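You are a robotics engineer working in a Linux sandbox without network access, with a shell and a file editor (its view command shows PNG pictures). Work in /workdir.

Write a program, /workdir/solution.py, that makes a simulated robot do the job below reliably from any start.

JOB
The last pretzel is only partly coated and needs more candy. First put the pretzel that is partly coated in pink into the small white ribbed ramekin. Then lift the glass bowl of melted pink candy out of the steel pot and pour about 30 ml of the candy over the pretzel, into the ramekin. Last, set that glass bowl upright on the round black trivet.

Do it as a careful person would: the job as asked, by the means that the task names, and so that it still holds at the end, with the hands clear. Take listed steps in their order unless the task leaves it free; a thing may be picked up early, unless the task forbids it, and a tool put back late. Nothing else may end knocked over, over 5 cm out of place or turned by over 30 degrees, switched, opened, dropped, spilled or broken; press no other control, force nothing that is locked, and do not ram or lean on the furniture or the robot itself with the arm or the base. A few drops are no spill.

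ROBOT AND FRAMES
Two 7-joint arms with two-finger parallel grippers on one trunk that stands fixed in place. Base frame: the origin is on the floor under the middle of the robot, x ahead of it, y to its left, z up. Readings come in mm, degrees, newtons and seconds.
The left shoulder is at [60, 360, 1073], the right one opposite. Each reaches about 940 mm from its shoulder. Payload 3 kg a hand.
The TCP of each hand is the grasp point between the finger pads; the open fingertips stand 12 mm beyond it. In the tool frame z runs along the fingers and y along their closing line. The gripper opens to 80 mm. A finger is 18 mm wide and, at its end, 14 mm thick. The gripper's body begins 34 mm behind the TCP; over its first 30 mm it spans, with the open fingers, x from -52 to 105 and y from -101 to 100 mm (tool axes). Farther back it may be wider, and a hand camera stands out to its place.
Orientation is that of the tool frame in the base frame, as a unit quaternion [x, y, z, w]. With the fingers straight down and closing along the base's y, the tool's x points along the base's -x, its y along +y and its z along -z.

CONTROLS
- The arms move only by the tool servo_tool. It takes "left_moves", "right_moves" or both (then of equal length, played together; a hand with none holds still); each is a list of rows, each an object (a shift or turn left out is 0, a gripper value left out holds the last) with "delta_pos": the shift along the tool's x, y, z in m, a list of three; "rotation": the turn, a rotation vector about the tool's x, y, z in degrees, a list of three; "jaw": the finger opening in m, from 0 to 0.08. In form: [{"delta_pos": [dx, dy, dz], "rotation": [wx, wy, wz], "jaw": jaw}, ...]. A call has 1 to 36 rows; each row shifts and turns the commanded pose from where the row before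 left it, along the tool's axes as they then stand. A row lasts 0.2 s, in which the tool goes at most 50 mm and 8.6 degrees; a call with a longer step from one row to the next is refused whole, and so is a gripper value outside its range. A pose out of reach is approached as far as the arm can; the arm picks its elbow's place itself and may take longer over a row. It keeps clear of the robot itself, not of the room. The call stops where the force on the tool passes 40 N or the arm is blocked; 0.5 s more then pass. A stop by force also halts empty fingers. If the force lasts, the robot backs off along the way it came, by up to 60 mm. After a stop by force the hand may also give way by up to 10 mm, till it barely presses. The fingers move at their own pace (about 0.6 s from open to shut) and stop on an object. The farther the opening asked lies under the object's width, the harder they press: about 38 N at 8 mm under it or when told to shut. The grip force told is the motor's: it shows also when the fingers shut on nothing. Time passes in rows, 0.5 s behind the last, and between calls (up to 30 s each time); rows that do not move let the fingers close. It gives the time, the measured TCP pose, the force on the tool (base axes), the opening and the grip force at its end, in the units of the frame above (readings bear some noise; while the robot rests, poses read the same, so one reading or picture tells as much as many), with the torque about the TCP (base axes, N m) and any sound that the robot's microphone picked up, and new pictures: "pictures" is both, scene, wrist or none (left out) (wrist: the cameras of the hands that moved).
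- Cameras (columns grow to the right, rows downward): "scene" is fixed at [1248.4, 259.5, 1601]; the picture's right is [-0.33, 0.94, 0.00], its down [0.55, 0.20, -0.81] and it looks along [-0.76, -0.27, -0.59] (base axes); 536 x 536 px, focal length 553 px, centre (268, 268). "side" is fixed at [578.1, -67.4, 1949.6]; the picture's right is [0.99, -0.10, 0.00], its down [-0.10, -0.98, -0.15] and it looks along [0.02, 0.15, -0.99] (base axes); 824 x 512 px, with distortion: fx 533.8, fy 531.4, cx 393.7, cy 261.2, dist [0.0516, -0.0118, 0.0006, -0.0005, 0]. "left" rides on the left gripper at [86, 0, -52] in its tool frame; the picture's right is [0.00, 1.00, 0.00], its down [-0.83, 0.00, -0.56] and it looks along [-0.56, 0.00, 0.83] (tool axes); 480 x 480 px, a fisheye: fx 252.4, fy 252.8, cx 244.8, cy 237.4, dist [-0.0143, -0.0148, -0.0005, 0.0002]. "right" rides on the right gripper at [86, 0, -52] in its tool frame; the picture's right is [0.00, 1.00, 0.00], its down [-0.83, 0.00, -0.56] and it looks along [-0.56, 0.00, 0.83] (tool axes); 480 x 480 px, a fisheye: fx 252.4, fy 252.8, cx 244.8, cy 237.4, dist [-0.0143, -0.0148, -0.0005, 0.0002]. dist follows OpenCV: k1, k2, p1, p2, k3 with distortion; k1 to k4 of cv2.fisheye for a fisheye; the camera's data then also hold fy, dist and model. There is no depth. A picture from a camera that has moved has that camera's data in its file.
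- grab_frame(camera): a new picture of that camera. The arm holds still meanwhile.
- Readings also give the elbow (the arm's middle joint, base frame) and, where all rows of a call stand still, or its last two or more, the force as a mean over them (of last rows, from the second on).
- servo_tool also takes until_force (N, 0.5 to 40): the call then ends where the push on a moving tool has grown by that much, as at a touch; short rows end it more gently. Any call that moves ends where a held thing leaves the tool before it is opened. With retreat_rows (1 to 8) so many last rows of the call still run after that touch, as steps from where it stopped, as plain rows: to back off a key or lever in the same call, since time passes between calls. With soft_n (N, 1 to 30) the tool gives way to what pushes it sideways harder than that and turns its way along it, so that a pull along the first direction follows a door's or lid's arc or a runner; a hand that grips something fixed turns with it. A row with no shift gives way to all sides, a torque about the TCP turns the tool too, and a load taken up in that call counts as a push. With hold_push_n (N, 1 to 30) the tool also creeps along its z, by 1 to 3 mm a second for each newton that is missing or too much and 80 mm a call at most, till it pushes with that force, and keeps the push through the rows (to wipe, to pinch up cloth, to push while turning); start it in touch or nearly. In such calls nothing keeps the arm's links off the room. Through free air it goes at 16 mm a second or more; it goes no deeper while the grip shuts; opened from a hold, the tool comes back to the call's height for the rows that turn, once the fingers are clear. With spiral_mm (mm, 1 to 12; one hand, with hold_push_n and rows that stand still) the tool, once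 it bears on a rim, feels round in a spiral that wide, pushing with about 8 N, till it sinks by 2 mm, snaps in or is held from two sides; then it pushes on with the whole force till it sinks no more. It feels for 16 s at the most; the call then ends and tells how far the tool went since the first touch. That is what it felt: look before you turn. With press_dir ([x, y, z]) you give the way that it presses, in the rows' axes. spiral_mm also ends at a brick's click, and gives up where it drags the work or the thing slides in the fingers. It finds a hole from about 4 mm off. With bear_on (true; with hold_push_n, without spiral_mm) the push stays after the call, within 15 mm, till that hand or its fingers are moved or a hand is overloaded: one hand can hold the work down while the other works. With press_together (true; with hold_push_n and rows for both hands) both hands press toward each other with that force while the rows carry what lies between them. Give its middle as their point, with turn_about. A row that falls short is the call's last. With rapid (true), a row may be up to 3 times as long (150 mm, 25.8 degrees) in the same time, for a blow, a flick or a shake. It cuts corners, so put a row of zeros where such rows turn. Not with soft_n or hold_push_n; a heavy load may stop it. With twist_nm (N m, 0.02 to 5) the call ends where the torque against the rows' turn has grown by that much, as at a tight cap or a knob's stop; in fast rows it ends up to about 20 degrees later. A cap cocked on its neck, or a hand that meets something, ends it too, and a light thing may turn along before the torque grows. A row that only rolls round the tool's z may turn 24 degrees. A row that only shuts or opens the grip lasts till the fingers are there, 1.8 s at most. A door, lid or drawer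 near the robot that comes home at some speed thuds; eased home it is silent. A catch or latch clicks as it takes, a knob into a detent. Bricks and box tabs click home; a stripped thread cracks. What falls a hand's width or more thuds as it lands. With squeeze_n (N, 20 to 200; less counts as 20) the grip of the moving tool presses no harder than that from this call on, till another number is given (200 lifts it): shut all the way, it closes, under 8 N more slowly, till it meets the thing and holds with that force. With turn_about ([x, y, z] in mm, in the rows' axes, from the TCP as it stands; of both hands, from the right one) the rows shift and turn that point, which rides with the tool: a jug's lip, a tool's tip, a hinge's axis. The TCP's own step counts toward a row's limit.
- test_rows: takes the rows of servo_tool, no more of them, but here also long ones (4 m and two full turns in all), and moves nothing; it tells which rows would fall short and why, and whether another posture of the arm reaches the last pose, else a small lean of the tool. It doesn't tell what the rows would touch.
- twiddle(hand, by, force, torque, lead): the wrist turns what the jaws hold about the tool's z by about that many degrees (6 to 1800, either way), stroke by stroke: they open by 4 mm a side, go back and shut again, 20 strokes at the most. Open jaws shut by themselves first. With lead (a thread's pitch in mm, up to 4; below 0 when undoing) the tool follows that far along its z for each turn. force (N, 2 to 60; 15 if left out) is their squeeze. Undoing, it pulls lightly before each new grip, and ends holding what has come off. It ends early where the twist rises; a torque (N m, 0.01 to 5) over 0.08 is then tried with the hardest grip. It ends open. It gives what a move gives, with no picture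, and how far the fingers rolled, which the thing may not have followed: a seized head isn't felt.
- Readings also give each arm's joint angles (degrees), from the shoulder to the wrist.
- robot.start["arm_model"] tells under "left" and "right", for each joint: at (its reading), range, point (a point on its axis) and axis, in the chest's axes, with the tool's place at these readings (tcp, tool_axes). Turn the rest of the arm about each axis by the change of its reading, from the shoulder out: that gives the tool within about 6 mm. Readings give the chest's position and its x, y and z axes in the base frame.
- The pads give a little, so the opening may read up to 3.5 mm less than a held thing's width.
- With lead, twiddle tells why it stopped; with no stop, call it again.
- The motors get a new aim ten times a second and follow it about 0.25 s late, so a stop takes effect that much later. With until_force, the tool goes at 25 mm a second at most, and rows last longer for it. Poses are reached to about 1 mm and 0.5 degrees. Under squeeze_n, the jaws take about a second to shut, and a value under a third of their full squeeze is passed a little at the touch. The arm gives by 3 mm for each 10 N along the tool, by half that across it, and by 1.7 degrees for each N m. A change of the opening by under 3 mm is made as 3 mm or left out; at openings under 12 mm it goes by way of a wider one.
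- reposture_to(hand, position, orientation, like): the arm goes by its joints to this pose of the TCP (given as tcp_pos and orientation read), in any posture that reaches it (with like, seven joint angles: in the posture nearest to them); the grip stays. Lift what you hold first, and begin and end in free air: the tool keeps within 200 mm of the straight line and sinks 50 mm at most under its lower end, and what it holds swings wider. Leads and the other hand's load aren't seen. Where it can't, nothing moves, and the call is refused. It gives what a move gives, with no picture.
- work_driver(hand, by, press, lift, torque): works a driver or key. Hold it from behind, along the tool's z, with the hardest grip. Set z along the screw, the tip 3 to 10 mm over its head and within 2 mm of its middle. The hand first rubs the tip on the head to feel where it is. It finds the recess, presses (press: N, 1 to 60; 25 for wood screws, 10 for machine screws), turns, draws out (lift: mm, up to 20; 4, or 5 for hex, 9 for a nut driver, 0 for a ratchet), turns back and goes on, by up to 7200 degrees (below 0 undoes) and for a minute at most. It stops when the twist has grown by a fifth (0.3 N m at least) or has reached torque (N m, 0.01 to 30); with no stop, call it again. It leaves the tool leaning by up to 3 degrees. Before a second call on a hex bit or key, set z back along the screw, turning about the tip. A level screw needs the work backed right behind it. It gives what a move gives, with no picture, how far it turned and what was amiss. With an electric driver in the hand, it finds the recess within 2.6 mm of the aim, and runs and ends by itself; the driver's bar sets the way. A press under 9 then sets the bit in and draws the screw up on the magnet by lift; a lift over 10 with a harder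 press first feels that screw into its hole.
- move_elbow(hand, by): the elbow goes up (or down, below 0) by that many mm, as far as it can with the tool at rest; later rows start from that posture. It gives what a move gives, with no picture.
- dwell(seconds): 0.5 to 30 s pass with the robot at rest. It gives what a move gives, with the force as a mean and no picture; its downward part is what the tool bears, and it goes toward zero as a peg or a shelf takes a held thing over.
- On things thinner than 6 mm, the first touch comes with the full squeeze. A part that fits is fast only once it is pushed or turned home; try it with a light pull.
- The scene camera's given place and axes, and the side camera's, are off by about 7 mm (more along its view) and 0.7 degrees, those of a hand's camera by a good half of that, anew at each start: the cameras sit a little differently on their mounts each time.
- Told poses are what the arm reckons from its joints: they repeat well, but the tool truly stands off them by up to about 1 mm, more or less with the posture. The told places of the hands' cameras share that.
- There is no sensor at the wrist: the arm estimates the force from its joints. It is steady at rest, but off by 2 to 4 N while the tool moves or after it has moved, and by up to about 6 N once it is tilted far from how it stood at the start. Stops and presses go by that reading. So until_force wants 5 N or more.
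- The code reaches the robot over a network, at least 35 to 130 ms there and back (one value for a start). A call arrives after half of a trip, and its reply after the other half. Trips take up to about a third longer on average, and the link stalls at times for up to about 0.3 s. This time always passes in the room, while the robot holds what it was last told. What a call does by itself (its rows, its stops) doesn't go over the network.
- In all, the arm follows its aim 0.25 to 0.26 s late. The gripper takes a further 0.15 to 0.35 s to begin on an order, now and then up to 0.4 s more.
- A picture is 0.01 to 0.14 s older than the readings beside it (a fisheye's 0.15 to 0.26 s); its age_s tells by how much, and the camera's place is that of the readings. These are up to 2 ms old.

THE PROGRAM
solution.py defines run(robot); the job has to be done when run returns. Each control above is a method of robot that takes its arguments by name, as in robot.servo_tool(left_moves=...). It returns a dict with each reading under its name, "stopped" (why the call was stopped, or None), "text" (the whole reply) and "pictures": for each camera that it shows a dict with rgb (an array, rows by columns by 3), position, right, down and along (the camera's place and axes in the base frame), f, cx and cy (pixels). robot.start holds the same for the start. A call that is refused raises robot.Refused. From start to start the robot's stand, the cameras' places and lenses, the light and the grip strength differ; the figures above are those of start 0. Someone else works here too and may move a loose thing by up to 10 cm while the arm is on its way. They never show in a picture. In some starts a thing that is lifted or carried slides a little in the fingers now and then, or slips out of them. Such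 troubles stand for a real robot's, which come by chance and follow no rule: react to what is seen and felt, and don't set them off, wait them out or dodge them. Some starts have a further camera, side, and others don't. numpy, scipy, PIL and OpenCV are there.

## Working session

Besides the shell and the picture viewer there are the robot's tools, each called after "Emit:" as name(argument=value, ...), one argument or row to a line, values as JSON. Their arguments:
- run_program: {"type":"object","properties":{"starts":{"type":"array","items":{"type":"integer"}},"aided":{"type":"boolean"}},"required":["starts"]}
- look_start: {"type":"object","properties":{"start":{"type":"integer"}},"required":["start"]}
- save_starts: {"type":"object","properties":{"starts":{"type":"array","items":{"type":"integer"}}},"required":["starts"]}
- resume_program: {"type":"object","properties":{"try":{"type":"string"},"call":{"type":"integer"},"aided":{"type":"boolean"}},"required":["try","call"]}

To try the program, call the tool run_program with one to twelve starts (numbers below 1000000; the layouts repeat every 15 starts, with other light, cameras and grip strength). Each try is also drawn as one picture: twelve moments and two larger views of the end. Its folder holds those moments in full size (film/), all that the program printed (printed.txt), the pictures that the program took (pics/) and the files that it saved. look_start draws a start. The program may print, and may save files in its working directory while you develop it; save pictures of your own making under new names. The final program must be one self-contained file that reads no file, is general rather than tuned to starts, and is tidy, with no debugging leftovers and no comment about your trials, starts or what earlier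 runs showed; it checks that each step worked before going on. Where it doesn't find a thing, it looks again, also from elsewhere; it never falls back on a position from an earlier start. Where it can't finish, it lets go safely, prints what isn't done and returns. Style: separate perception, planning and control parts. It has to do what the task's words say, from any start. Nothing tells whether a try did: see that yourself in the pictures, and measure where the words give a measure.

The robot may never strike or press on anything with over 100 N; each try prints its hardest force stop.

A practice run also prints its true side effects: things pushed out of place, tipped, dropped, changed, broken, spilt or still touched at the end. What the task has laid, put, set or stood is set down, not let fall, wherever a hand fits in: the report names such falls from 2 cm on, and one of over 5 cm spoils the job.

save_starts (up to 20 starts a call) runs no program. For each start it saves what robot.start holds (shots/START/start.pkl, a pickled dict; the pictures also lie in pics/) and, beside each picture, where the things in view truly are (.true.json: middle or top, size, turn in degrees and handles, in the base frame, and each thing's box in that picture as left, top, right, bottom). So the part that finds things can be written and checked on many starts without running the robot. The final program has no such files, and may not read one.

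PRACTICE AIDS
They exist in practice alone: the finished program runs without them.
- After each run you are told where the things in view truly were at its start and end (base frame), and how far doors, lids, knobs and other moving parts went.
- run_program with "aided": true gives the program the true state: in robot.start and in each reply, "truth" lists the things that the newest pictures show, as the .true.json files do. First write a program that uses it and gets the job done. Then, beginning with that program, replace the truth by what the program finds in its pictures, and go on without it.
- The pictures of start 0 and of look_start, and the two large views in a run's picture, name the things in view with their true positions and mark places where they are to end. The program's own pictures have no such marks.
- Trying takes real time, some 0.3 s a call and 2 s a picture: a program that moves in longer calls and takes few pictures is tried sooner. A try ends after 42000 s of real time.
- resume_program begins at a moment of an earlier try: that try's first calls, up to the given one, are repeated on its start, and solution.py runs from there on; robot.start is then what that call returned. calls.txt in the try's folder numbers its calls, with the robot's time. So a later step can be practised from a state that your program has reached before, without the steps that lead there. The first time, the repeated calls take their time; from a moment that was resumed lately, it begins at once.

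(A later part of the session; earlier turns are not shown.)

View /workdir/runs/052_start207/film.png

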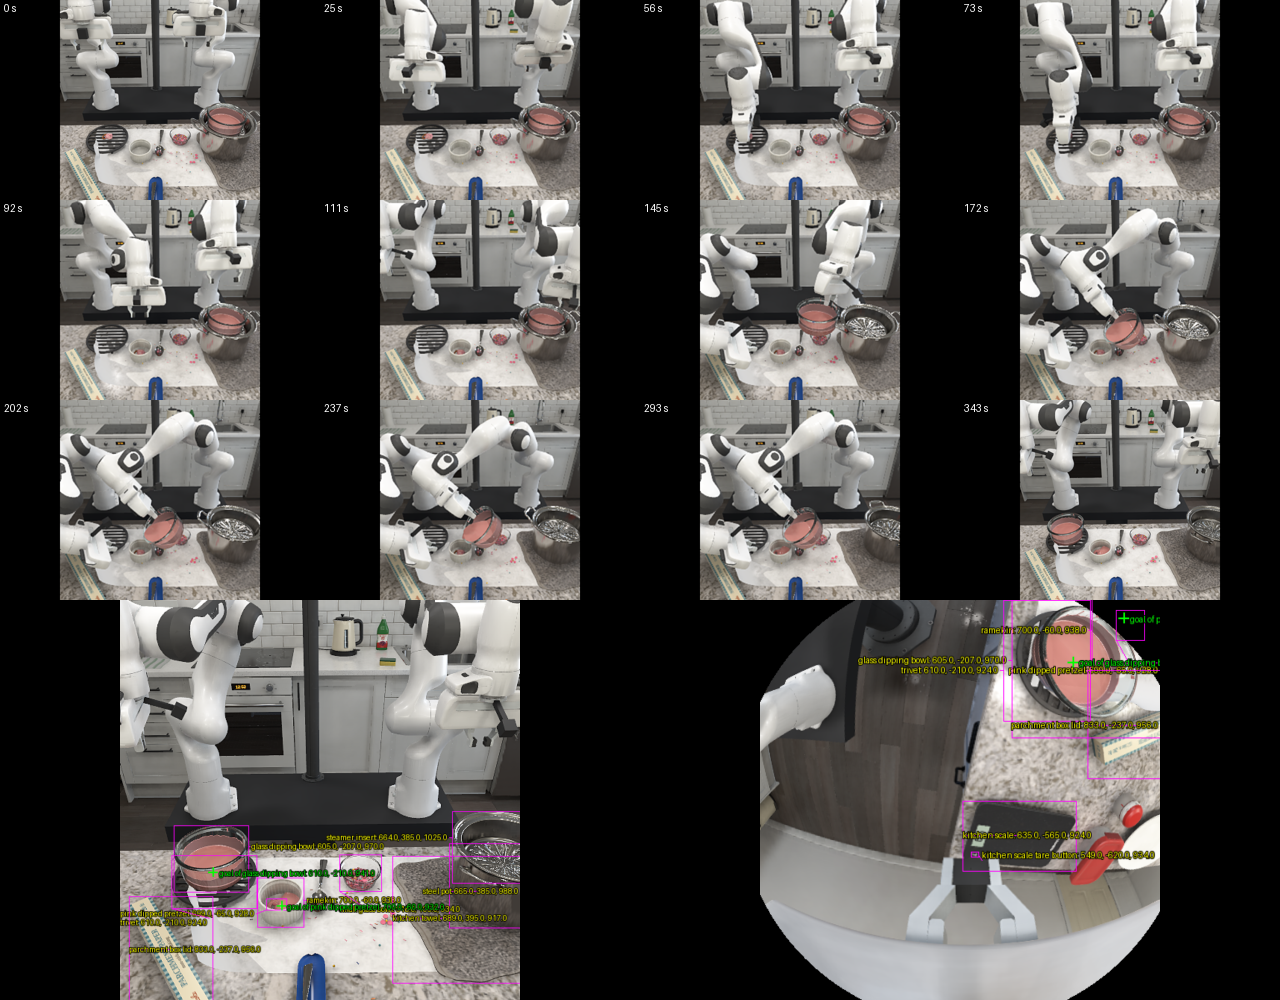

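```bash
cd /workdir; ls; wc -l src/*; cat src/00_head.py src/30_plan.py
```

```text
__pycache__
dev
final_v1.py
final_v2.py
pics
runs
shots
solution.py
src
start0
summ.py
v
  101 src/00_head.py
  205 src/10_cam.py
  153 src/20_things.py
   57 src/24_held.py
   63 src/25_candy.py
  205 src/30_plan.py
  119 src/40_control.py
  452 src/50_job.py
 1355 total
"""Put the pretzel into the ramekin, pour 30 ml of candy over it and set the bowl on the trivet.

Lengths are in mm and angles in degrees, in the robot's base frame unless a name says otherwise.
The file has five parts: geometry, perception, planning, control and the job itself.
"""
from dataclasses import dataclass, replace

import cv2
import numpy as np
from scipy import ndimage
from scipy.optimize import least_squares
from scipy.spatial.transform import Rotation

# ======================================================================================
# Geometry
# ======================================================================================

UP = np.array([0.0, 0.0, 1.0])
DOWN = np.diag([-1.0, 1.0, -1.0])  # tool axes with the fingers pointing straight down
EYE_IN_TOOL = np.array([86.0, 0.0, -52.0])
EYE_AXES = np.array([[0, 1, 0], [-0.8263, 0, -0.5632], [-0.5632, 0, 0.8263]])  # right, down, along
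FINGER_TIP = 12.0  # how far the fingertips stand beyond the TCP

# Sizes of the things; heights count from the counter.
TRIVET_RADIUS, TRIVET_TOP = 90.0, 17.0
PRETZEL_WIDTH, PRETZEL_THICKNESS = 35, 12
RAMEKIN_TOP, RAMEKIN_DEPTH = 45.0, 39.0
RAMEKIN_MOUTH, RAMEKIN_FLOOR = 40.0, 35.0  # inner radii
POT_REACH, POT_TOP = 152.0, 146.0  # with its handles
STEAMER_TOP = 135.0
BOWL_RIM_IN_POT = 161.0
BOWL_RADIUS, BOWL_WALL, BOWL_HEIGHT = 75.0, 67.5, 74.0  # outside of the rim, middle of the wall


def unit(v):
    v = np.asarray(v, float)
    return v / np.linalg.norm(v)


def turn(axis, degrees):
    return rotation_matrix(unit(axis) * degrees)


def heading(azimuth):
    """Level unit vector(s) at that azimuth."""
    a = np.radians(azimuth)
    return np.stack([np.cos(a), np.sin(a), np.zeros_like(a)], -1)


def azimuth_of(v):
    return float(np.degrees(np.arctan2(v[1], v[0])))


def wrap(degrees):
    return (degrees + 180.0) % 360.0 - 180.0


def at(xy, z):
    return np.array([xy[0], xy[1], z], float)


def level_distance(a, b):
    return float(np.hypot(a[0] - b[0], a[1] - b[1]))


def circle(radius, z, count=36):
    return radius * heading(np.linspace(0.0, 360.0, count, endpoint=False)) + z * UP


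def rotation_vector(matrix):
    return Rotation.from_matrix(matrix).as_rotvec(degrees=True)


def rotation_matrix(vector):
    return Rotation.from_rotvec(vector, degrees=True).as_matrix()


@dataclass(frozen=True)
class Pose:
    pos: np.ndarray
    axes: np.ndarray

    def __matmul__(self, inner):
        return Pose(self.place(inner.pos), self.axes @ inner.axes)

    def inverse(self):
        return Pose(-self.pos @ self.axes, self.axes.T)

    def place(self, points):
        return self.pos + np.asarray(points, float) @ self.axes.T

    def shifted(self, by):
        return Pose(self.pos + by, self.axes)

    def distance(self, other):
        return float(np.linalg.norm(self.pos - other.pos))

    def angle(self, other):
        return float(np.linalg.norm(rotation_vector(self.axes.T @ other.axes)))


# ======================================================================================
# Planning
# ======================================================================================

SHOULDER = {"left": np.array([60.0, 360.0, 1073.0]), "right": np.array([60.0, -360.0, 1073.0])}
MIDDLE_YAW = {"left": -54.0, "right": 56.0}  # the wrist rolls about 160 degrees to either side of this
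HAND_LENGTH, WRIST_OFFSET, ARM_LENGTH = 207.0, 88.0, 700.0
PALM = 34.0  # how far behind the TCP the gripper's body begins

COATED_HALF = 8.0  # from the pretzel's middle to where its sides are even
SPOUT = np.array([0.0, BOWL_RADIUS, 0.0])  # bowl frame: middle of the rim, x to the grip, y to the spout
CURL = 2.0  # how far behind the spout the candy lands
READY_TILT, STEEPEST_TILT = 15.0, 75.0
USUAL_SAG = 5.5  # how far the bowl dips in a grip on its rim
BOWL_OUTLINE = np.concatenate([circle(BOWL_RADIUS, 0), circle(66, -58), circle(52, -BOWL_HEIGHT)])
HAND_OUTLINE = np.array([(x, y, z) for x in (-52, 25, 105) for y in (-100, 0, 100) for z in (-PALM, -PALM - 30)])


def spare_reach(side, pose):
    """How much farther the arm could stretch at this pose of its tool."""
    fingers = pose.axes[:, 2]
    arm = SHOULDER[side] - (pose.pos - HAND_LENGTH * fingers)
    along = arm @ fingers
    return ARM_LENGTH - np.hypot(along, np.linalg.norm(arm - along * fingers) - WRIST_OFFSET)


def hand_down(pos, yaw, lean=0.0):
    return Pose(np.asarray(pos, float), turn(UP, yaw) @ turn([0, 1, 0], lean) @ DOWN)


def yaw_and_lean(side, axes):
    _, _, z, w = Rotation.from_matrix(axes @ DOWN).as_quat()
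    yaw = MIDDLE_YAW[side] + wrap(2 * np.degrees(np.arctan2(z, w)) - MIDDLE_YAW[side])
    return yaw, rotation_vector(turn(UP, -yaw) @ axes @ DOWN)


def path(side, start, goal, step=45.0, spin=8.0):
    """Poses of a straight move with a soft start and end, yawing the way round that the wrist allows."""
    (yaw, lean), (to_yaw, to_lean) = yaw_and_lean(side, start.axes), yaw_and_lean(side, goal.axes)
    span = max(start.distance(goal) / step, (abs(to_yaw - yaw) + np.linalg.norm(to_lean - lean)) / spin)
    count = int(np.ceil(span)) + (2 if span > 1 else 1)
    pace = np.minimum(np.minimum(np.arange(1, count + 1), np.arange(count, 0, -1)), 3)
    return [Pose(start.pos + share * (goal.pos - start.pos),
                 turn(UP, yaw + share * (to_yaw - yaw)) @ rotation_matrix(lean + share * (to_lean - lean)) @ DOWN)
            for share in np.cumsum(pace) / pace.sum()]


def parked(side, yaw):
    """Hand down in front of its shoulder, clear of everything, where the wrist has room to turn."""
    return hand_down(SHOULDER[side] + [420, 0, 110], np.clip(yaw, MIDDLE_YAW[side] - 135, MIDDLE_YAW[side] + 135))


def route(side, start, goal):
    """Way points for an empty hand; it makes a long turn at its parking place."""
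    yaws = [yaw_and_lean(side, pose.axes)[0] for pose in (start, goal)]
    return [parked(side, yaw) for yaw in yaws if np.ptp(yaws) > 120] + [goal]


def view_pose(eye, target, down, above=10.0):
    """Tool pose with the camera at `eye` and the target so many degrees above the picture's middle."""
    along = unit(target - eye)
    right = unit(np.cross(down, along))
    along = turn(right, -above) @ along
    axes = Rotation.from_matrix(np.array([right, np.cross(along, right), along]).T @ EYE_AXES).as_matrix()
    return Pose(eye - axes @ EYE_IN_TOOL, axes)


def view_from_above(side, target, height):
    """Tool pose that looks down on the target, from as nearly above it as the arm reaches."""
    for back in np.arange(0.0, 400.0, 20.0):
        eye = target + height * UP + back * unit(at(SHOULDER[side] - target, 0))
        pose = view_pose(eye, target, heading(180.0))
        if spare_reach(side, pose) > 15:
            break
    return pose


def survey_poses(side):
    """Views of the counter in front of one shoulder, differing enough to calibrate that hand's camera."""
    y, z, way = (250.0, 1210.0, -1) if side == "left" else (-210.0, 1170.0, 1)
    return [hand_down((x, y, z + rise), way * yaw, lean)
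            for x, rise, yaw, lean in ((540, 10, 0, 20), (620, -10, 90, 0), (590, -30, 175, 55), (620, 0, 175, 25))]


def search_spots(near):
    """Where to look for a thing: where it was, then around that place."""
    return [near] + [near + 130 * heading(azimuth) for azimuth in (0.0, 90.0, 270.0, 180.0)]


def pretzel_grip(pretzel):
    """Tool pose with the fingers across the pretzel's coated half and their tips on its support."""
    place = pretzel.pos + COATED_HALF * heading(pretzel.azimuth) + (FINGER_TIP - PRETZEL_THICKNESS / 2) * UP
    return hand_down(place, 70 + wrap(2 * (pretzel.azimuth - 70)) / 2)


def rim_grips(bowl, pot):
    """Azimuths at which to pinch the bowl's rim, those with the most room beside the pot's wall first."""
    azimuths = [a for a in (70.0, 100.0, 150.0, 200.0) if spare_reach("left", rim_grip(bowl, a).shifted(110 * UP)) > 0]
    return sorted(azimuths, key=lambda a: (bowl - pot) @ heading(a))


def rim_grip(rim, azimuth):
    return hand_down(rim + BOWL_WALL * heading(azimuth), azimuth + 90)


def grip_depth(fill):
    """How far under the rim to grip: deep, but with the fingertips out of the candy."""
    return np.clip(BOWL_HEIGHT - fill - FINGER_TIP - 4, 18, PALM)


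def usual_hold(tool, rim, azimuth):
    """The bowl's pose in the tool frame as it is expected once the bowl hangs in the grip."""
    return Pose(np.zeros(3), turn([1, 0, 0], USUAL_SAG)) @ tool.inverse() @ Pose(rim, turn(UP, azimuth))


def level_bowl(rim, azimuth, hold):
    """Tool pose that holds the bowl level, with the grip at that azimuth."""
    return Pose(rim, turn(UP, azimuth)) @ hold.inverse()


def brink_tilt(fill):
    """Tilt at which candy standing that high over the bowl's foot comes near the rim."""
    return 42.5 - 1.1 * (fill - 22.0)


def tilt_speed(rate):
    """Degrees a second for a calm stream; the bowl goes back if the flow, in ml a second, is too strong."""
    return float(np.clip(0.3 * (2.6 - rate), -0.6, 0.17))


def steer(aim, puddle):
    """Next aim, such that the puddle grows around the ramekin's middle."""
    wanted = np.clip(-1.5 * puddle.middle, -9, 9) if puddle.ml > 4 else aim
    return aim + np.clip(wanted - aim, -1.5, 1.5)


@dataclass(frozen=True)
class Pour:
    """A pour to the side of the grip, toward `azimuth`, with the spout kept over one spot."""
    azimuth: float
    rise: float  # room between the bowl and the ramekin's rim

    def bowl(self, target, tilt):
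        axes = turn(UP, self.azimuth - 90) @ turn([1, 0, 0], -tilt)
        lowest = ((BOWL_OUTLINE - SPOUT) @ axes.T)[:, 2].min()
        return Pose(target + CURL * heading(self.azimuth) + (self.rise - lowest) * UP - axes @ SPOUT, axes)

    def tool(self, target, tilt, hold):
        return self.bowl(target, tilt) @ hold.inverse()

    def watch(self, rim):
        """Tool pose from which the other hand sees both the spout and the inside of the ramekin."""
        target = rim - 15 * UP
        for aside in (28.0, 20.0, 10.0):
            eye = target + 185 * (np.cos(np.radians(58)) * heading(self.azimuth + aside) + np.sin(np.radians(58)) * UP)
            pose = view_pose(eye, target, -UP)
            if spare_reach("right", pose) > 10:
                break
        return pose


def _is_free(poses, hold, pot):
    """Whether the left arm reaches all these poses with hand and bowl clear of the pot, whose top is `pot`."""
    outline = np.concatenate([HAND_OUTLINE, hold.place(BOWL_OUTLINE)])
    for pose in poses:
        points = pose.place(outline) - pot
        if spare_reach("left", pose) < 0 or ((np.hypot(*points.T[:2]) < POT_REACH + 10) & (points[:, 2] < 12)).any():
            return False
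    return True


def plan_pour(start, hold, rim, pot):
    """A pour into the ramekin and a tool pose by way of which the bowl gets there from `start`, or None."""
    facing = azimuth_of(SHOULDER["left"] - rim) + 88
    carried = (start @ hold).pos
    for rise in (22.0, 55.0, 95.0):
        for swing in (0, 10, -10, 20, -20, 30, -30, -45, -60):
            pour = Pour(facing + swing, rise)
            tilted = [pour.tool(rim, tilt, hold) for tilt in (READY_TILT, 30, 45, 60)]
            if not _is_free(tilted, hold, pot) or spare_reach("right", pour.watch(rim)) < 0:
                continue
            for back in (0.0, 40.0, 80.0, 120.0, 180.0):
                over = at(pour.bowl(rim, READY_TILT).pos + back * heading(facing - 70), carried[2])
                via = level_bowl(over, pour.azimuth - 90, hold)
                if _is_free(path("left", start, via, 25) + path("left", via, tilted[0], 15), hold, pot):
                    return pour, via
    return None


def trivet_watch(trivet):
    """Tool pose from which the right hand sees the trivet while the left one brings the bowl."""
    eye = trivet + 200 * heading(azimuth_of(SHOULDER["left"] - trivet) + 135) + 260 * UP
    return view_pose(eye, trivet, -UP, above=15)


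def plan_set_down(trivet, hold):
    """Tool pose that stands the bowl on the trivet, as near its middle as the arm reaches, or None."""
    facing = azimuth_of(SHOULDER["left"] - trivet)
    for back in np.arange(0.0, 36.0, 5.0):
        pose = level_bowl(trivet + back * heading(facing) + BOWL_HEIGHT * UP, facing, hold)
        if spare_reach("left", pose.shifted(45 * UP)) > -10:
            return pose
    return None
```

```bash
cd /workdir; cat src/40_control.py src/50_job.py
```

```text
# ======================================================================================
# Control
# ======================================================================================

LIGHT_GRIP = 2.5  # N
JAW_NUDGE = 2.1  # a change of the opening that the jaws make as their least step, 3 mm


class Mishap(Exception):
    """A move or a step did not turn out as planned."""


class Arm:
    """One arm with its gripper and camera. `state` holds the latest readings and is shared by both arms."""

    def __init__(self, robot, side, state):
        self.robot, self.side, self.state = robot, side, state
        self.mount = None

    @property
    def pose(self):
        return Pose(np.array(self.state[f"{self.side}_tcp_pos"], float),
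                    Rotation.from_quat(self.state[f"{self.side}_orientation"]).as_matrix())

    @property
    def gap(self):
        return self.state[f"{self.side}_finger_gap"]

    @property
    def squeeze(self):
        return self.state[f"{self.side}_gripper_force"]

    @property
    def is_pinching(self):
        return self.gap > 15 and self.squeeze > LIGHT_GRIP / 3

    @property
    def time(self):
        return self.state["time_s"]

    def _play(self, rows, **options):
        """Runs the rows; returns why they were stopped, if they were."""
        for first in range(0, len(rows), 36):
            self.state.update(self.robot.servo_tool(**{f"{self.side}_moves": rows[first:first + 36]}, **options))
            if self.state["stopped"]:
                break
        return self.state["stopped"]

    def _rows(self, poses, start):
        steps = [before.inverse() @ after for before, after in zip([start] + poses, poses)]
        return [{"delta_pos": (s.pos / 1000).tolist(), "rotation": rotation_vector(s.axes).tolist()} for s in steps]

    def follow(self, poses, start=None, width=None):
        rows = self._rows(poses, start or self.pose)
        if width is not None:
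            rows[0]["jaw"] = width / 1000
        stopped = self._play(rows)
        if stopped:
            raise Mishap(f"the {self.side} arm was stopped: {stopped}")

    def move(self, goal, step=45.0, spin=8.0, within=None, width=None):
        """Straight move through free air, opening to `width`; the tool has to arrive `within` that of the goal."""
        self.follow(path(self.side, self.pose, goal, step, spin), width=width)
        if within and (self.pose.distance(goal) > within or self.pose.angle(goal) > within):
            self.follow(path(self.side, self.pose, goal, step, spin))
            if self.pose.distance(goal) > within or self.pose.angle(goal) > within:
                raise Mishap(f"the {self.side} arm does not reach {np.round(goal.pos)}")

    def carry(self, goal, within=None):
        """A calm move for a heavy load, slowest where it rises or sinks."""
        steepness = abs(goal.pos[2] - self.pose.pos[2]) / max(self.pose.distance(goal), 1.0)
        self.move(goal, step=9 - 5 * steepness, spin=2, within=within)

    def travel(self, goal, within=None):
        *way, last = route(self.side, self.pose, goal)
        for pose in way:
            self.move(pose)
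        self.move(last, within=within)

    def rise_to(self, z, step=30.0):
        if self.pose.pos[2] < z:
            self.move(Pose(at(self.pose.pos, z), self.pose.axes), step)

    def feel_toward(self, goal, force=6.0, step=2.5):
        """Slow move that ends at the first touch; tells whether there was one."""
        return bool(self._play(self._rows(path(self.side, self.pose, goal, step), self.pose), until_force=force))

    def open(self, width):
        self._play([{"jaw": width / 1000}, {}, {}])

    def shut(self):
        self._play([{"jaw": 0.0}], squeeze_n=200)

    def pinch(self, width):
        """Shuts on a brittle thing of about that width till the grip is just firm; tells whether it is.

        The jaws press hard if they are told to shut while they touch, or to shut far. So they take
        only their least step, and back off between tries.
        """
        gap = width + 4
        for _ in range(9):
            self.open(gap + 4)
            for _ in range(2):
                self.open(self.gap - JAW_NUDGE)
                if self.squeeze > LIGHT_GRIP:
                    return True
            gap = self.gap
        return False

    def look(self):
        """The hand camera's picture, once the hand has come to rest."""
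        self._play([{}, {}], pictures="wrist")
        return Camera(self.state["pictures"][self.side], self.mount, self.gap)

    def glance(self):
        """The hand camera's picture at once; for a hand that is at rest already."""
        return Camera(self.robot.grab_frame(camera=self.side)["pictures"][self.side], self.mount, self.gap)


# ======================================================================================
# The job
# ======================================================================================

TARGET_ML = 30.0
AFTERFLOW_S = 0.8  # how long the candy runs on once it is seen to be enough
CARRY_HEIGHT = 88.0  # of the bowl over its seat in the pot
ATTEMPTS = 4


class Job:
    """The left hand handles the bowl; the right one handles the pretzel and then watches the pour."""

    def __init__(self, robot):
        state = dict(robot.start)
        self.left, self.right = Arm(robot, "left", state), Arm(robot, "right", state)
        self.first_pictures = state["pictures"]
        self.counter = None
        self.pretzel = self.ramekin = self.trivet = self.candy = self.pot = None  # where each was last seen
        self.fill = None  # height of the candy over the bowl's foot
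        self.grip_choice, self.grip_azimuth = 0, None  # which of the places on the bowl's rim is gripped
        self.hold = None  # the bowl's pose in the left tool's frame, while it is held
        self.usual_hold = None  # what that would be had the bowl not slipped
        self.tilt = 0.0
        self.aim = np.zeros(3)  # where the spout aims, from the middle of the ramekin
        self.poured = 0.0

    # ---- looking -------------------------------------------------------------------

    def survey(self):
        """Calibrates both hand cameras on the counter and notes roughly where everything is."""
        views, heights = {}, []
        for arm in (self.right, self.left):
            pictures = [self.first_pictures[arm.side]]
            for pose in survey_poses(arm.side):
                arm.move(pose)
                arm.look()
                pictures.append(arm.state["pictures"][arm.side])
            middle = arm.pose.pos + [60, 0, 0]
            rough = find_counter([Camera(p, None, arm.gap) for p in pictures], middle)
            arm.mount, height, agreeing = calibrate(pictures, arm.gap, middle, rough)
            if agreeing < 60:
                raise Mishap(f"the {arm.side} camera does not make out the counter")
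            heights.append(height)
            views[arm] = Camera(pictures[-1], arm.mount, arm.gap), middle
        self.counter = float(np.mean(heights))
        camera, middle = views[self.right]
        self.trivet = self.locate(self.right, "trivet", self.see_trivet, middle, camera)
        self.ramekin = self.locate(self.right, "ramekin", self.see_ramekin, middle, camera)
        self.pretzel = self.locate(self.right, "pretzel", self.see_pretzel, middle, camera)
        camera, middle = views[self.left]
        self.candy = self.locate(self.left, "bowl of candy", self.see_candy, middle, camera)

    def see_trivet(self, camera, near, reach):
        return find_trivet(camera, near, reach, self.counter)

    def see_ramekin(self, camera, near, reach):
        return find_ramekin(camera, near, reach, self.counter)

    def see_candy(self, camera, near, reach):
        return find_candy(camera, near, reach, self.counter + BOWL_RIM_IN_POT - BOWL_HEIGHT)

    def see_pretzel(self, camera, near, reach):
        """The pretzel, at the height of what it lies on."""
        for support, place, radius in ((TRIVET_TOP, self.trivet, TRIVET_RADIUS - 5),
                                       (RAMEKIN_TOP - RAMEKIN_DEPTH, self.ramekin, RAMEKIN_MOUTH), (0, near, np.inf)):
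            pretzel = find_pretzel(camera, near, reach, self.counter + support + PRETZEL_THICKNESS / 2)
            if pretzel and level_distance(pretzel.pos, place) < radius:
                return pretzel
        return None

    def locate(self, arm, name, see, near, camera=None):
        """Finds a thing in the picture given, or else from above its last place and from around that."""
        found = see(camera, near, 280) if camera else None
        level = self.counter + (110 if arm is self.left else 30)
        for spot in search_spots(at(near, level)):
            if found is not None:
                break
            view = view_from_above(arm.side, spot, 215)
            arm.rise_to(view.pos[2] - 30)
            arm.travel(view)
            found = see(arm.look(), spot, 180)
        if found is None:
            raise Mishap(f"the {name} is not to be seen")
        return found

    # ---- the pretzel ---------------------------------------------------------------

    def put_pretzel_into_ramekin(self):
        for _ in range(ATTEMPTS):
            try:
                self.pick_pretzel()
                self.lower_pretzel()
            except Mishap as mishap:
                print(f"Trying the pretzel again: {mishap}.")
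                self.let_go_of_pretzel()
            self.ramekin = self.locate(self.right, "ramekin", self.see_ramekin, self.ramekin)
            self.pretzel = self.locate(self.right, "pretzel", self.see_pretzel, self.ramekin, self.right.glance())
            if level_distance(self.pretzel.pos, self.ramekin) < RAMEKIN_FLOOR - 10:
                self.aim = np.clip(at(self.pretzel.pos - self.ramekin, 0), -5, 5)
                return
        raise Mishap("the pretzel could not be put into the ramekin")

    def pick_pretzel(self):
        arm = self.right
        arm.open(58)
        for _ in range(ATTEMPTS):
            aim = self.pretzel
            hover = pretzel_grip(aim).shifted(54 * UP)
            arm.travel(hover, within=4)
            camera = arm.look()
            trivet = self.see_trivet(camera, self.trivet, 130)
            self.trivet = self.trivet if trivet is None else trivet
            self.pretzel = self.locate(arm, "pretzel", self.see_pretzel, aim.pos, camera)
            if level_distance(self.pretzel.pos, aim.pos) < 8 and arm.pose.distance(hover) < 5:
                break
        else:
            raise Mishap("the pretzel does not stay in one place")

        grip = pretzel_grip(self.pretzel)
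        arm.move(grip.shifted(14 * UP), step=15, within=3)
        seen = find_pretzel(arm.look(), grip.pos, 25, self.pretzel.pos[2])
        if seen is None or level_distance(seen.pos, self.pretzel.pos) > 8:
            raise Mishap("the pretzel is no longer between the fingers")
        arm.feel_toward(grip.shifted(-7 * UP), force=5, step=1.5)
        if arm.pose.pos[2] > grip.pos[2] + 6:
            raise Mishap("the fingers met something beside the pretzel")
        arm.move(Pose(at(grip.pos, arm.pose.pos[2] + 1.5), grip.axes))
        if not arm.pinch(PRETZEL_WIDTH):
            raise Mishap("the fingers missed the pretzel")
        arm.move(arm.pose.shifted(6 * UP), step=3)
        if not arm.is_pinching:
            raise Mishap("the pretzel is loose in the fingers")

    def lower_pretzel(self):
        arm = self.right
        axes = pretzel_grip(self.pretzel).axes
        carry = self.ramekin[2] + 52
        arm.rise_to(carry, step=20)
        for _ in range(ATTEMPTS):
            aim = self.ramekin
            arm.move(Pose(at(aim, carry), axes), step=30, within=4)
            camera = arm.look()
            if not arm.is_pinching:
                raise Mishap("the pretzel slipped out")
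            self.ramekin = self.locate(arm, "ramekin", self.see_ramekin, aim, camera)
            if level_distance(self.ramekin, aim) < 8 and abs(arm.pose.pos[2] - carry) < 5:
                break
        else:
            raise Mishap("the ramekin does not stay in one place")

        mouth = Pose(self.ramekin + 0.4 * COATED_HALF * heading(self.pretzel.azimuth), axes)
        arm.move(mouth.shifted(24 * UP), step=15, within=3)
        arm.feel_toward(mouth.shifted(-12 * UP), step=4)
        if arm.pose.pos[2] > mouth.pos[2] - 4:
            raise Mishap("the pretzel caught on the ramekin")
        arm.open(arm.gap + 4)
        arm.move(mouth.shifted(60 * UP), step=12)

    def let_go_of_pretzel(self):
        """Lays a pretzel that is still held back where it came from, and raises the open hand."""
        arm = self.right
        if arm.is_pinching:
            back = pretzel_grip(self.pretzel).shifted(2 * UP)
            if level_distance(arm.pose.pos, back.pos) > 10:
                arm.rise_to(self.ramekin[2] + 45)
                arm.move(Pose(at(back.pos, arm.pose.pos[2]), back.axes))
            arm.feel_toward(back, step=5)
            arm.open(arm.gap + 10)
        arm.rise_to(self.ramekin[2] + 60)
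        arm.open(58)

    # ---- the bowl ------------------------------------------------------------------

    def lift_bowl(self):
        self.right.open(0)
        self.right.travel(parked("right", -90))
        self.find_bowl()
        for attempt in range(ATTEMPTS + 1):
            try:
                if attempt >= 2:
                    self.grip_choice = attempt - 2
                    self.find_bowl()
                self.hover_over_rim()
                self.grip_bowl()
                for height in (10, CARRY_HEIGHT):
                    self.left.carry(self.bowl_over_pot(height))
                self.check_hold()
                if attempt == 0 and slide_of(self.hold, self.usual_hold) > 9:
                    raise Mishap("the bowl slid in the fingers")
                self.left.carry(self.bowl_over_pot(CARRY_HEIGHT))
                return
            except Mishap as mishap:
                print(f"Trying the bowl again: {mishap}.")
                self.leave_bowl_in_pot()
        raise Mishap("the bowl could not be lifted")

    def rim_in_pot(self):
        return at(self.candy, self.counter + BOWL_RIM_IN_POT)

    def bowl_over_pot(self, height):
        """Tool pose that holds the bowl that far above its seat in the pot."""
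        return level_bowl(self.rim_in_pot() + height * UP, self.grip_azimuth, self.hold)

    def find_bowl(self):
        """Looks at bowl and pot from above and chooses where to grip the rim."""
        for _ in range(ATTEMPTS):
            aim = self.candy
            self.candy = self.locate(self.left, "bowl of candy", self.see_candy, aim)
            if level_distance(self.candy, aim) < 25:
                break
        pot = find_pot(self.left.glance(), self.candy, self.counter)
        self.pot = at(self.candy if pot is None else pot, self.counter + POT_TOP)
        self.fill = self.candy[2] - (self.rim_in_pot()[2] - BOWL_HEIGHT)
        azimuths = rim_grips(self.rim_in_pot(), self.pot)
        if not azimuths:
            raise Mishap("the bowl is out of reach")
        self.grip_azimuth = azimuths[self.grip_choice % len(azimuths)]

    def hover_over_rim(self):
        """Brings the hand over the rim, and looks from above again unless the bowl shows where it was."""
        seen_twice = False
        for _ in range(ATTEMPTS):
            aim = self.candy
            self.left.move(rim_grip(self.rim_in_pot(), self.grip_azimuth).shifted(50 * UP), width=32)
            seen, share = fit_ring(self.left.look(), aim, CANDY_SHORE)
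            if share > 0.4:
                self.candy = seen
            if share > 0.4 or seen_twice:
                return
            self.find_bowl()
            seen_twice = level_distance(self.candy, aim) < 3
        raise Mishap("the bowl does not stay in one place")

    def grip_bowl(self):
        """Passes the rim's thick lip with the fingers well apart, then slides them down the wall and shuts them."""
        arm = self.left
        rim = self.rim_in_pot()
        grip = rim_grip(rim, self.grip_azimuth)
        over_lip = grip.shifted(3 * heading(self.grip_azimuth))
        arm.move(over_lip.shifted(20 * UP), step=20, within=3)
        arm.feel_toward(over_lip.shifted(-13 * UP), step=5)
        if arm.pose.pos[2] > rim[2] - 6:
            raise Mishap("the fingers did not get down over the rim")
        arm.move(Pose(at(grip.pos, arm.pose.pos[2] + 1), grip.axes), width=12.5)
        arm.feel_toward(grip.shifted(-grip_depth(self.fill) * UP), force=8, step=3)
        arm.shut()
        if not (1.5 < arm.gap < 9 and arm.pose.pos[2] < rim[2] - 14):
            raise Mishap("the fingers are not on the bowl's wall")
        self.hold = self.usual_hold = usual_hold(arm.pose, rim, self.grip_azimuth)

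    def has_bowl(self):
        return self.hold is not None and self.left.gap > 1.5

    def check_hold(self):
        """Makes sure of the bowl and notes how it now lies in the fingers."""
        camera = self.left.look()
        if not self.has_bowl():
            raise Mishap("the bowl slipped out")
        self.hold = measure_hold(camera, self.usual_hold, self.hold)

    def leave_bowl_in_pot(self):
        arm = self.left
        if self.has_bowl():
            arm.feel_toward(self.bowl_over_pot(-15), force=10, step=4)
        self.hold = None
        if arm.pose.pos[2] < self.rim_in_pot()[2] + 20:
            arm.open(18)
            arm.rise_to(self.rim_in_pot()[2] + 30, step=15)

    def carry_bowl_back(self):
        above = self.bowl_over_pot(CARRY_HEIGHT)
        self.left.rise_to(above.pos[2], step=4)
        self.left.carry(above)

    # ---- the pour ------------------------------------------------------------------

    def pour_candy(self):
        for _ in range(ATTEMPTS):
            pour, via = self.take_up_watch()
            try:
                self.left.carry(via, within=5)
                for height, within in ((30, None), (0, 5)):
                    self.check_hold()
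                    self.left.carry(self.pouring_pose(pour, READY_TILT).shifted(height * UP), within)
                self.check_hold()
                self.gauge(self.right.glance())
                self.pour_in_turns(pour)
                return
            except Mishap as mishap:
                if not self.has_bowl():
                    raise
                print(f"Lining up the pour again: {mishap}.")
                self.carry_bowl_back()
        raise Mishap(f"only {self.poured:.0f} ml could be poured")

    def take_up_watch(self):
        """Plans the pour and brings the right camera to where it looks into the ramekin."""
        for _ in range(ATTEMPTS):
            aim = self.ramekin
            plan = plan_pour(self.left.pose, self.hold, aim, self.pot)
            if plan is None:
                raise Mishap("there is no pose from which to pour into the ramekin")
            watch = plan[0].watch(aim)
            self.right.travel(watch.shifted(50 * UP))
            self.right.move(watch, within=6)
            self.ramekin = self.locate(self.right, "ramekin", self.see_ramekin, aim, self.right.look())
            if level_distance(self.ramekin, aim) < 8 and self.right.pose.distance(watch) < 8:
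                return plan
        raise Mishap("the ramekin does not stay in one place")

    def gauge(self, camera):
        """The candy in the ramekin, which has to be where it was."""
        rim, share = fit_ring(camera, self.ramekin, RAMEKIN_RIM, free_height=3, free_radius=0.01)
        if share < 0.4 or np.linalg.norm(rim - self.ramekin) > 6:
            raise Mishap("the ramekin has moved")
        return measure_puddle(camera, rim)

    def pouring_pose(self, pour, tilt):
        return pour.tool(self.ramekin + self.aim, tilt, self.hold)

    def tilt_bowl(self, pour, tilt, pace):
        """Tilts the bowl about its spout, by `pace` degrees a row, and then allows for any slip in the fingers."""
        tilts = np.linspace(self.tilt, tilt, int(np.ceil(abs(tilt - self.tilt) / pace)) + 1)
        self.tilt = tilt
        first, *rest = [self.pouring_pose(pour, t) for t in tilts]
        self.left.follow(path("left", self.left.pose, first, step=6, spin=2)[:-1] + [first] + rest)
        self.check_hold()
        self.left.move(self.pouring_pose(pour, tilt), step=5, spin=2)

    def pour_in_turns(self, pour):
        """Pours, tips the bowl back to let the candy settle, and tops up while there is too little."""
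        self.tilt = READY_TILT
        brink = brink_tilt(self.fill) + self.poured / ML_PER_DEGREE
        try:
            for _ in range(ATTEMPTS + 2):
                self.tilt_bowl(pour, brink, 1.5)
                self.let_candy_run(pour)
                brink = self.tilt - 2
                self.tilt_bowl(pour, self.tilt - 12, 4)
                seen = float(np.median([self.gauge(self.right.look()).ml for _ in range(3)]))
                self.poured = seen if seen < GAUGE_RANGE else max(seen, self.poured)
                if self.poured > TARGET_ML - 5:
                    return
            raise Mishap("too little candy runs out")
        finally:
            if self.has_bowl():
                self.tilt_bowl(pour, READY_TILT - 5, 2.5)

    def let_candy_run(self, pour):
        """Tilts on slowly, keeping the stream on the pretzel, till enough is on its way or the bowl slips."""
        arm, flow = self.left, Flow(self.poured)
        gap, tilted, then = arm.gap, 0.0, arm.time
        while abs(arm.gap - gap) < 1.2:
            puddle = self.gauge(self.right.glance())
            seconds, then = arm.time - then, arm.time
            flow.update(seconds, tilted, puddle.ml)
            self.poured = flow.ml + AFTERFLOW_S * flow.rate
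            if self.poured + flow.rate * seconds / 2 > TARGET_ML:
                return
            if self.tilt > STEEPEST_TILT:
                raise Mishap("no more candy runs out")
            before = self.pouring_pose(pour, self.tilt)
            tilted = tilt_speed(flow.rate) * seconds
            self.tilt += tilted
            self.aim = steer(self.aim, puddle)
            arm.follow([self.pouring_pose(pour, self.tilt)], before)

    # ---- the trivet ----------------------------------------------------------------

    def set_bowl_on_trivet(self):
        left, right = self.left, self.right
        right.rise_to(self.counter + 160)
        for _ in range(ATTEMPTS):
            right.travel(trivet_watch(self.trivet))
            self.trivet = self.locate(right, "trivet", self.see_trivet, self.trivet, right.look())
            right.travel(trivet_watch(self.trivet))
            if self.stand_bowl_on_trivet():
                break
            left.rise_to(self.trivet[2] + 115, step=12)
        else:
            raise Mishap("the bowl does not come to stand on the trivet")
        left.open(21)
        self.hold = None
        left.rise_to(left.pose.pos[2] + 60, step=12)
        right.travel(parked("right", -90))
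        left.move(view_from_above("left", self.trivet, 240))
        seen = find_candy(left.look(), self.trivet, 120, self.trivet[2])
        if seen is None or level_distance(seen, self.trivet) > 45:
            raise Mishap("the bowl is not seen on the trivet")

    def bowl_over_trivet(self, height):
        stand = plan_set_down(self.trivet, self.hold)
        if stand is None:
            raise Mishap("the trivet is out of reach")
        return stand.shifted(height * UP)

    def stand_bowl_on_trivet(self):
        """Lowers the bowl till it bears on the trivet; tells whether it does."""
        arm = self.left
        arm.rise_to(self.bowl_over_trivet(65).pos[2], step=4)
        for height in (65, 24):
            arm.carry(self.bowl_over_trivet(height))
            self.check_hold()
            if self.trivet_has_moved():
                return False
        arm.carry(self.bowl_over_trivet(12))
        touched = arm.feel_toward(self.bowl_over_trivet(-14), force=10, step=1.5)
        return touched and not self.trivet_has_moved()

    def trivet_has_moved(self):
        seen = self.see_trivet(self.right.glance(), self.trivet, 120)
        return seen is not None and level_distance(seen, self.trivet) > 12

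    # ---- the end -------------------------------------------------------------------

    def let_go(self):
        """Puts what the hands still hold back where it came from."""
        if self.has_bowl():
            self.carry_bowl_back()
            self.leave_bowl_in_pot()
        elif self.left.squeeze > 1:
            self.left.open(21)
        if self.right.is_pinching:
            self.let_go_of_pretzel()

    def clear_hands(self):
        for arm in (self.left, self.right):
            park = parked(arm.side, yaw_and_lean(arm.side, arm.pose.axes)[0])
            arm.rise_to(park.pos[2] - 30)
            arm.move(park)


def run(robot):
    job = Job(robot)
    steps = [("finding the things", job.survey),
             ("putting the pretzel into the ramekin", job.put_pretzel_into_ramekin),
             ("lifting the bowl out of the pot", job.lift_bowl),
             ("pouring the candy", job.pour_candy),
             ("setting the bowl on the trivet", job.set_bowl_on_trivet)]
    try:
        while steps:
            steps[0][1]()
            steps.pop(0)
        print(f"Done, with about {job.poured:.0f} ml of candy poured.")
    except (Mishap, robot.Refused) as mishap:
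        print(f"Stopped, because {mishap}. Not done: {'; '.join(name for name, _ in steps)}.")
    try:
        job.let_go()
        job.clear_hands()
    except (Mishap, robot.Refused) as mishap:
        print(f"The hands could not be cleared, because {mishap}.")
```

```bash
cd /workdir; cat src/24_held.py; cat dev/build.sh; cat dev/gs2.py
```

```text
# ======================================================================================
# Perception: the bowl in the hand
# ======================================================================================

# The bowl's frame lies in the middle of its rim, with x toward the grip, y toward the spout and z up.
# In the holding hand's camera the pink ends at these arcs: radius, height, azimuths, pink above (1) or below (-1).
BOWL_BORDERS = [(65.0, -4.5, (-35, -100), 1),  # top of the rim
                (74.0, -6.0, (-35, -100), -1),  # its underside
                (66.0, -63.0, (-10, -60), 1)]  # the foot
FIRM_GAP = 5.6  # opening of a firm grip on the bowl's wall


def _give(gap, tilt):
    """Degrees by which the bowl has dipped and twisted between the pads, from how far it prises them apart.

    Its weight dips it while it is level and twists it once it is tilted.
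    """
    prised = max(gap - FIRM_GAP, 0.0)
    return np.array([2.8 * prised, 8.0 * np.sqrt(prised)]) * heading(min(2 * tilt, 80.0))[:2]


def _border_contrast(camera, hold, slips, border):
    """For each slip, how clearly the picture shows the border where that slip puts it (0 to 1)."""
    radius, z, azimuths, pink_side = border
    points = radius * heading(np.linspace(*azimuths, 24)) + z * UP
    here, along, pinkward = (camera.project((camera.tool @ hold).place(p))
                             for p in (points, points @ turn(UP, 1), points + pink_side * UP))
    across = (along - here)[:, ::-1] * [1, -1]
    across *= (5 * np.sign((across * (pinkward - here)).sum(1)) / np.linalg.norm(across, axis=1))[:, None]
    turns = rotation_matrix(slips[:, [0, 2, 1]] * [1, 0, 1])
    in_tool = np.einsum("sij,pj->spi", turns, hold.place(points)) + slips[:, None, 2:] * UP
    pixels = camera.project(camera.tool.place(in_tool))
    redness = cv2.GaussianBlur(np.clip((camera.tones[..., RED] - 0.03) / 0.19, 0, 1), (0, 0), 2.5)
    inner, outer, free = (cv2.remap(image, (pixels + way * across).astype(np.float32), None, cv2.INTER_LINEAR)
                          for image, way in ((redness, 1), (redness, -1), (camera.free, 0)))
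    return ((inner - outer) * free).mean(1)


def slide_of(hold, usual):
    """How far the bowl has slid along the fingers."""
    return (hold @ usual.inverse()).pos[2]


def measure_hold(camera, usual, last):
    """The bowl's pose in the tool frame, from the picture and the opening of the hand that holds it.

    From its `usual` pose the bowl may have dipped and twisted between the pads and slid along the fingers.
    """
    slid = max(slide_of(last, usual), 0.0)
    give = _give(camera.gap, tilt=np.degrees(np.arcsin(abs((camera.tool @ usual).axes[2, 1]))))
    slips = np.mgrid[-4.5:5:1.5, -4.5:5:1.5, -5:28].reshape(3, -1).T + np.append(give, 0)
    score = sum(_border_contrast(camera, usual, slips, border) for border in BOWL_BORDERS)
    score -= 0.1 * np.linalg.norm(slips[:, :2] - give, axis=1) + 0.005 * np.abs(slips[:, 2] - slid)
    dip, twist, slide = slips[score.argmax()] if score.max() > 0.4 else (*give, slid)
    return Pose(slide * UP, rotation_matrix([dip, 0.0, twist])) @ usual


#!/bin/bash
# usage: build.sh [extra python]   (no argument: the final program)
cd /workdir; cat src/[0-9]*.py > solution.py
if [ $# -gt 0 ]; then cat dev/wrap.py >> solution.py; echo "DEV = {}" >> solution.py; echo -e "$1" >> solution.py; fi
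python3 -m py_compile solution.py && wc -l solution.py
exec(open('/workdir/dev/u.py').read())
for d in sorted(glob.glob('runs/*')):
    if not any(d[5:].startswith(p) for p in sys.argv[1:]) or not glob.glob(d+'/log.txt'): continue
    out=[]; F='?'
    for l in open(d+'/log.txt'):
        if 'grip_bowl/shut' in l: F=l.split('gap ')[1].split()[1]; out.append('G')
        if 'check_hold/look PIC left' in l:
            try: p=pk('%s/k_%03d_left.pkl'%(d,int(l.split()[0])))
            except Exception: continue
            if not p.get('truth') or p.get('hold') is None: continue
            T=left_of(p); c=T.inverse().place(tr(p)['glass dipping bowl']['centre']); U=Pose(*p['hold']); c0=U.place([0,0,-38])
            m=measure_hold(Camera(p,p['mount'],p['gap']),U,Pose(*p['held'])); sl=(m@U.inverse()).pos[2]
            out.append('%.1f:%.0f(%.0f,s%.0f)'%(p['gap'],c[2]-c0[2],m.place([0,0,-38])[2]-c0[2],sl))
    if len(out)>1 and max(abs(float(o.split(':')[1].split('(')[0])) for o in out if o!='G')>3: print(d[5:],F,*out)
    elif len(out)>1: print(d[5:],F,'-',end='; ')
```

```bash
cd /workdir; cmp solution.py final_v2.py && echo "solution.py == final_v2.py"; ls runs/049_start201 | grep -v '^k_' | head -20; ls -d runs/042* runs/049* | tr '\n' ' '; printf 'def run(robot):\n    return\n' > solution.py
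```

```text
solution.py == final_v2.py
calls.txt
film
film.png
log.txt
pics
printed.txt
solution.py
runs/042_start101 runs/042_start102 runs/042_start103 runs/042_start104 runs/042_start105 runs/042_start106 runs/042_start107 runs/042_start108 runs/042_start109 runs/042_start110 runs/042_start111 runs/042_start112 runs/049_start102 runs/049_start104 runs/049_start110 runs/049_start201 runs/049_start202 runs/049_start203 runs/049_start204 runs/049_start205 runs/049_start206 runs/049_start207 runs/049_start208 runs/049_start209 
```

Emit:
resume_program(
  try="049_start201",
  call=1,
)

```text
start 201: the program ran to its end; ended at 2 s after 0 calls; force stops 0; side effects: none; picture: runs/053_start201/film.png
truly, at the start (base frame, mm): pink dipped pretzel middle [660.0, -209.0, 937.0], turned -90.0 degrees; ramekin middle [750.0, -60.0, 938.0], turned -90.0 degrees; glass dipping bowl middle [690.0, 277.0, 1038.0], turned -90.0 degrees; trivet middle [660.0, -210.0, 924.0], turned -90.0 degrees; steamer insert middle [699.0, 280.0, 1025.0], turned -80.0 degrees; steel pot middle [699.0, 279.0, 988.0], turned -80.0 degrees; small glass bowl middle [668.0, 105.0, 934.0], turned -90.0 degrees; ribbed spoon middle [681.0, 20.0, 923.0], turned -6.0 degrees; parchment sheet middle [741.0, 26.0, 918.0], its own corners [[589.0, 300.0, 915.0], [596.0, -272.0, 926.0], [887.0, -187.0, 955.0], [894.0, 300.0, 915.0]], 99% lying open; kitchen towel middle [739.0, 395.0, 917.0], its own corners [[573.0, 566.0, 917.0], [619.0, 198.0, 917.0], [903.0, 224.0, 917.0], [865.0, 588.0, 917.0]], 100% lying open; kitchen scale middle [685.0, -565.0, 924.0], turned -90.0 degrees
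truly, at the end (base frame, mm): pink dipped pretzel middle [660.0, -209.0, 937.0], turned -90.0 degrees; ramekin middle [750.0, -60.0, 938.0], turned -90.0 degrees; glass dipping bowl middle [690.0, 277.0, 1038.0], turned -90.0 degrees; trivet middle [660.0, -210.0, 924.0], turned -90.0 degrees; steamer insert middle [699.0, 280.0, 1025.0], turned -80.0 degrees; steel pot middle [699.0, 279.0, 988.0], turned -80.0 degrees; small glass bowl middle [668.0, 105.0, 934.0], turned -90.0 degrees; ribbed spoon middle [681.0, 20.0, 923.0], turned -6.0 degrees; parchment sheet middle [741.0, 26.0, 918.0], its own corners [[589.0, 300.0, 915.0], [596.0, -272.0, 926.0], [888.0, -188.0, 953.0], [894.0, 300.0, 915.0]], 99% lying open; kitchen towel middle [739.0, 395.0, 917.0], its own corners [[573.0, 566.0, 917.0], [619.0, 198.0, 917.0], [903.0, 224.0, 917.0], [865.0, 588.0, 917.0]], 100% lying open; parchment box lid middle [883.0, -237.0, 956.0], turned to -0.0 degrees (shut 0.0, open 150.0); parchment paper box middle [883.0, -237.0, 935.0], turned -143.0 degrees
truly, parts that move: parchment box lid turns from 0 (shut) to 150 (open) degrees: -0 at the start, -0 to -0 on the way, -0 at the end
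```

```bash
cd /workdir; cp final_v2.py solution.py; cmp solution.py final_v2.py && echo restored
```

```text
restored
```

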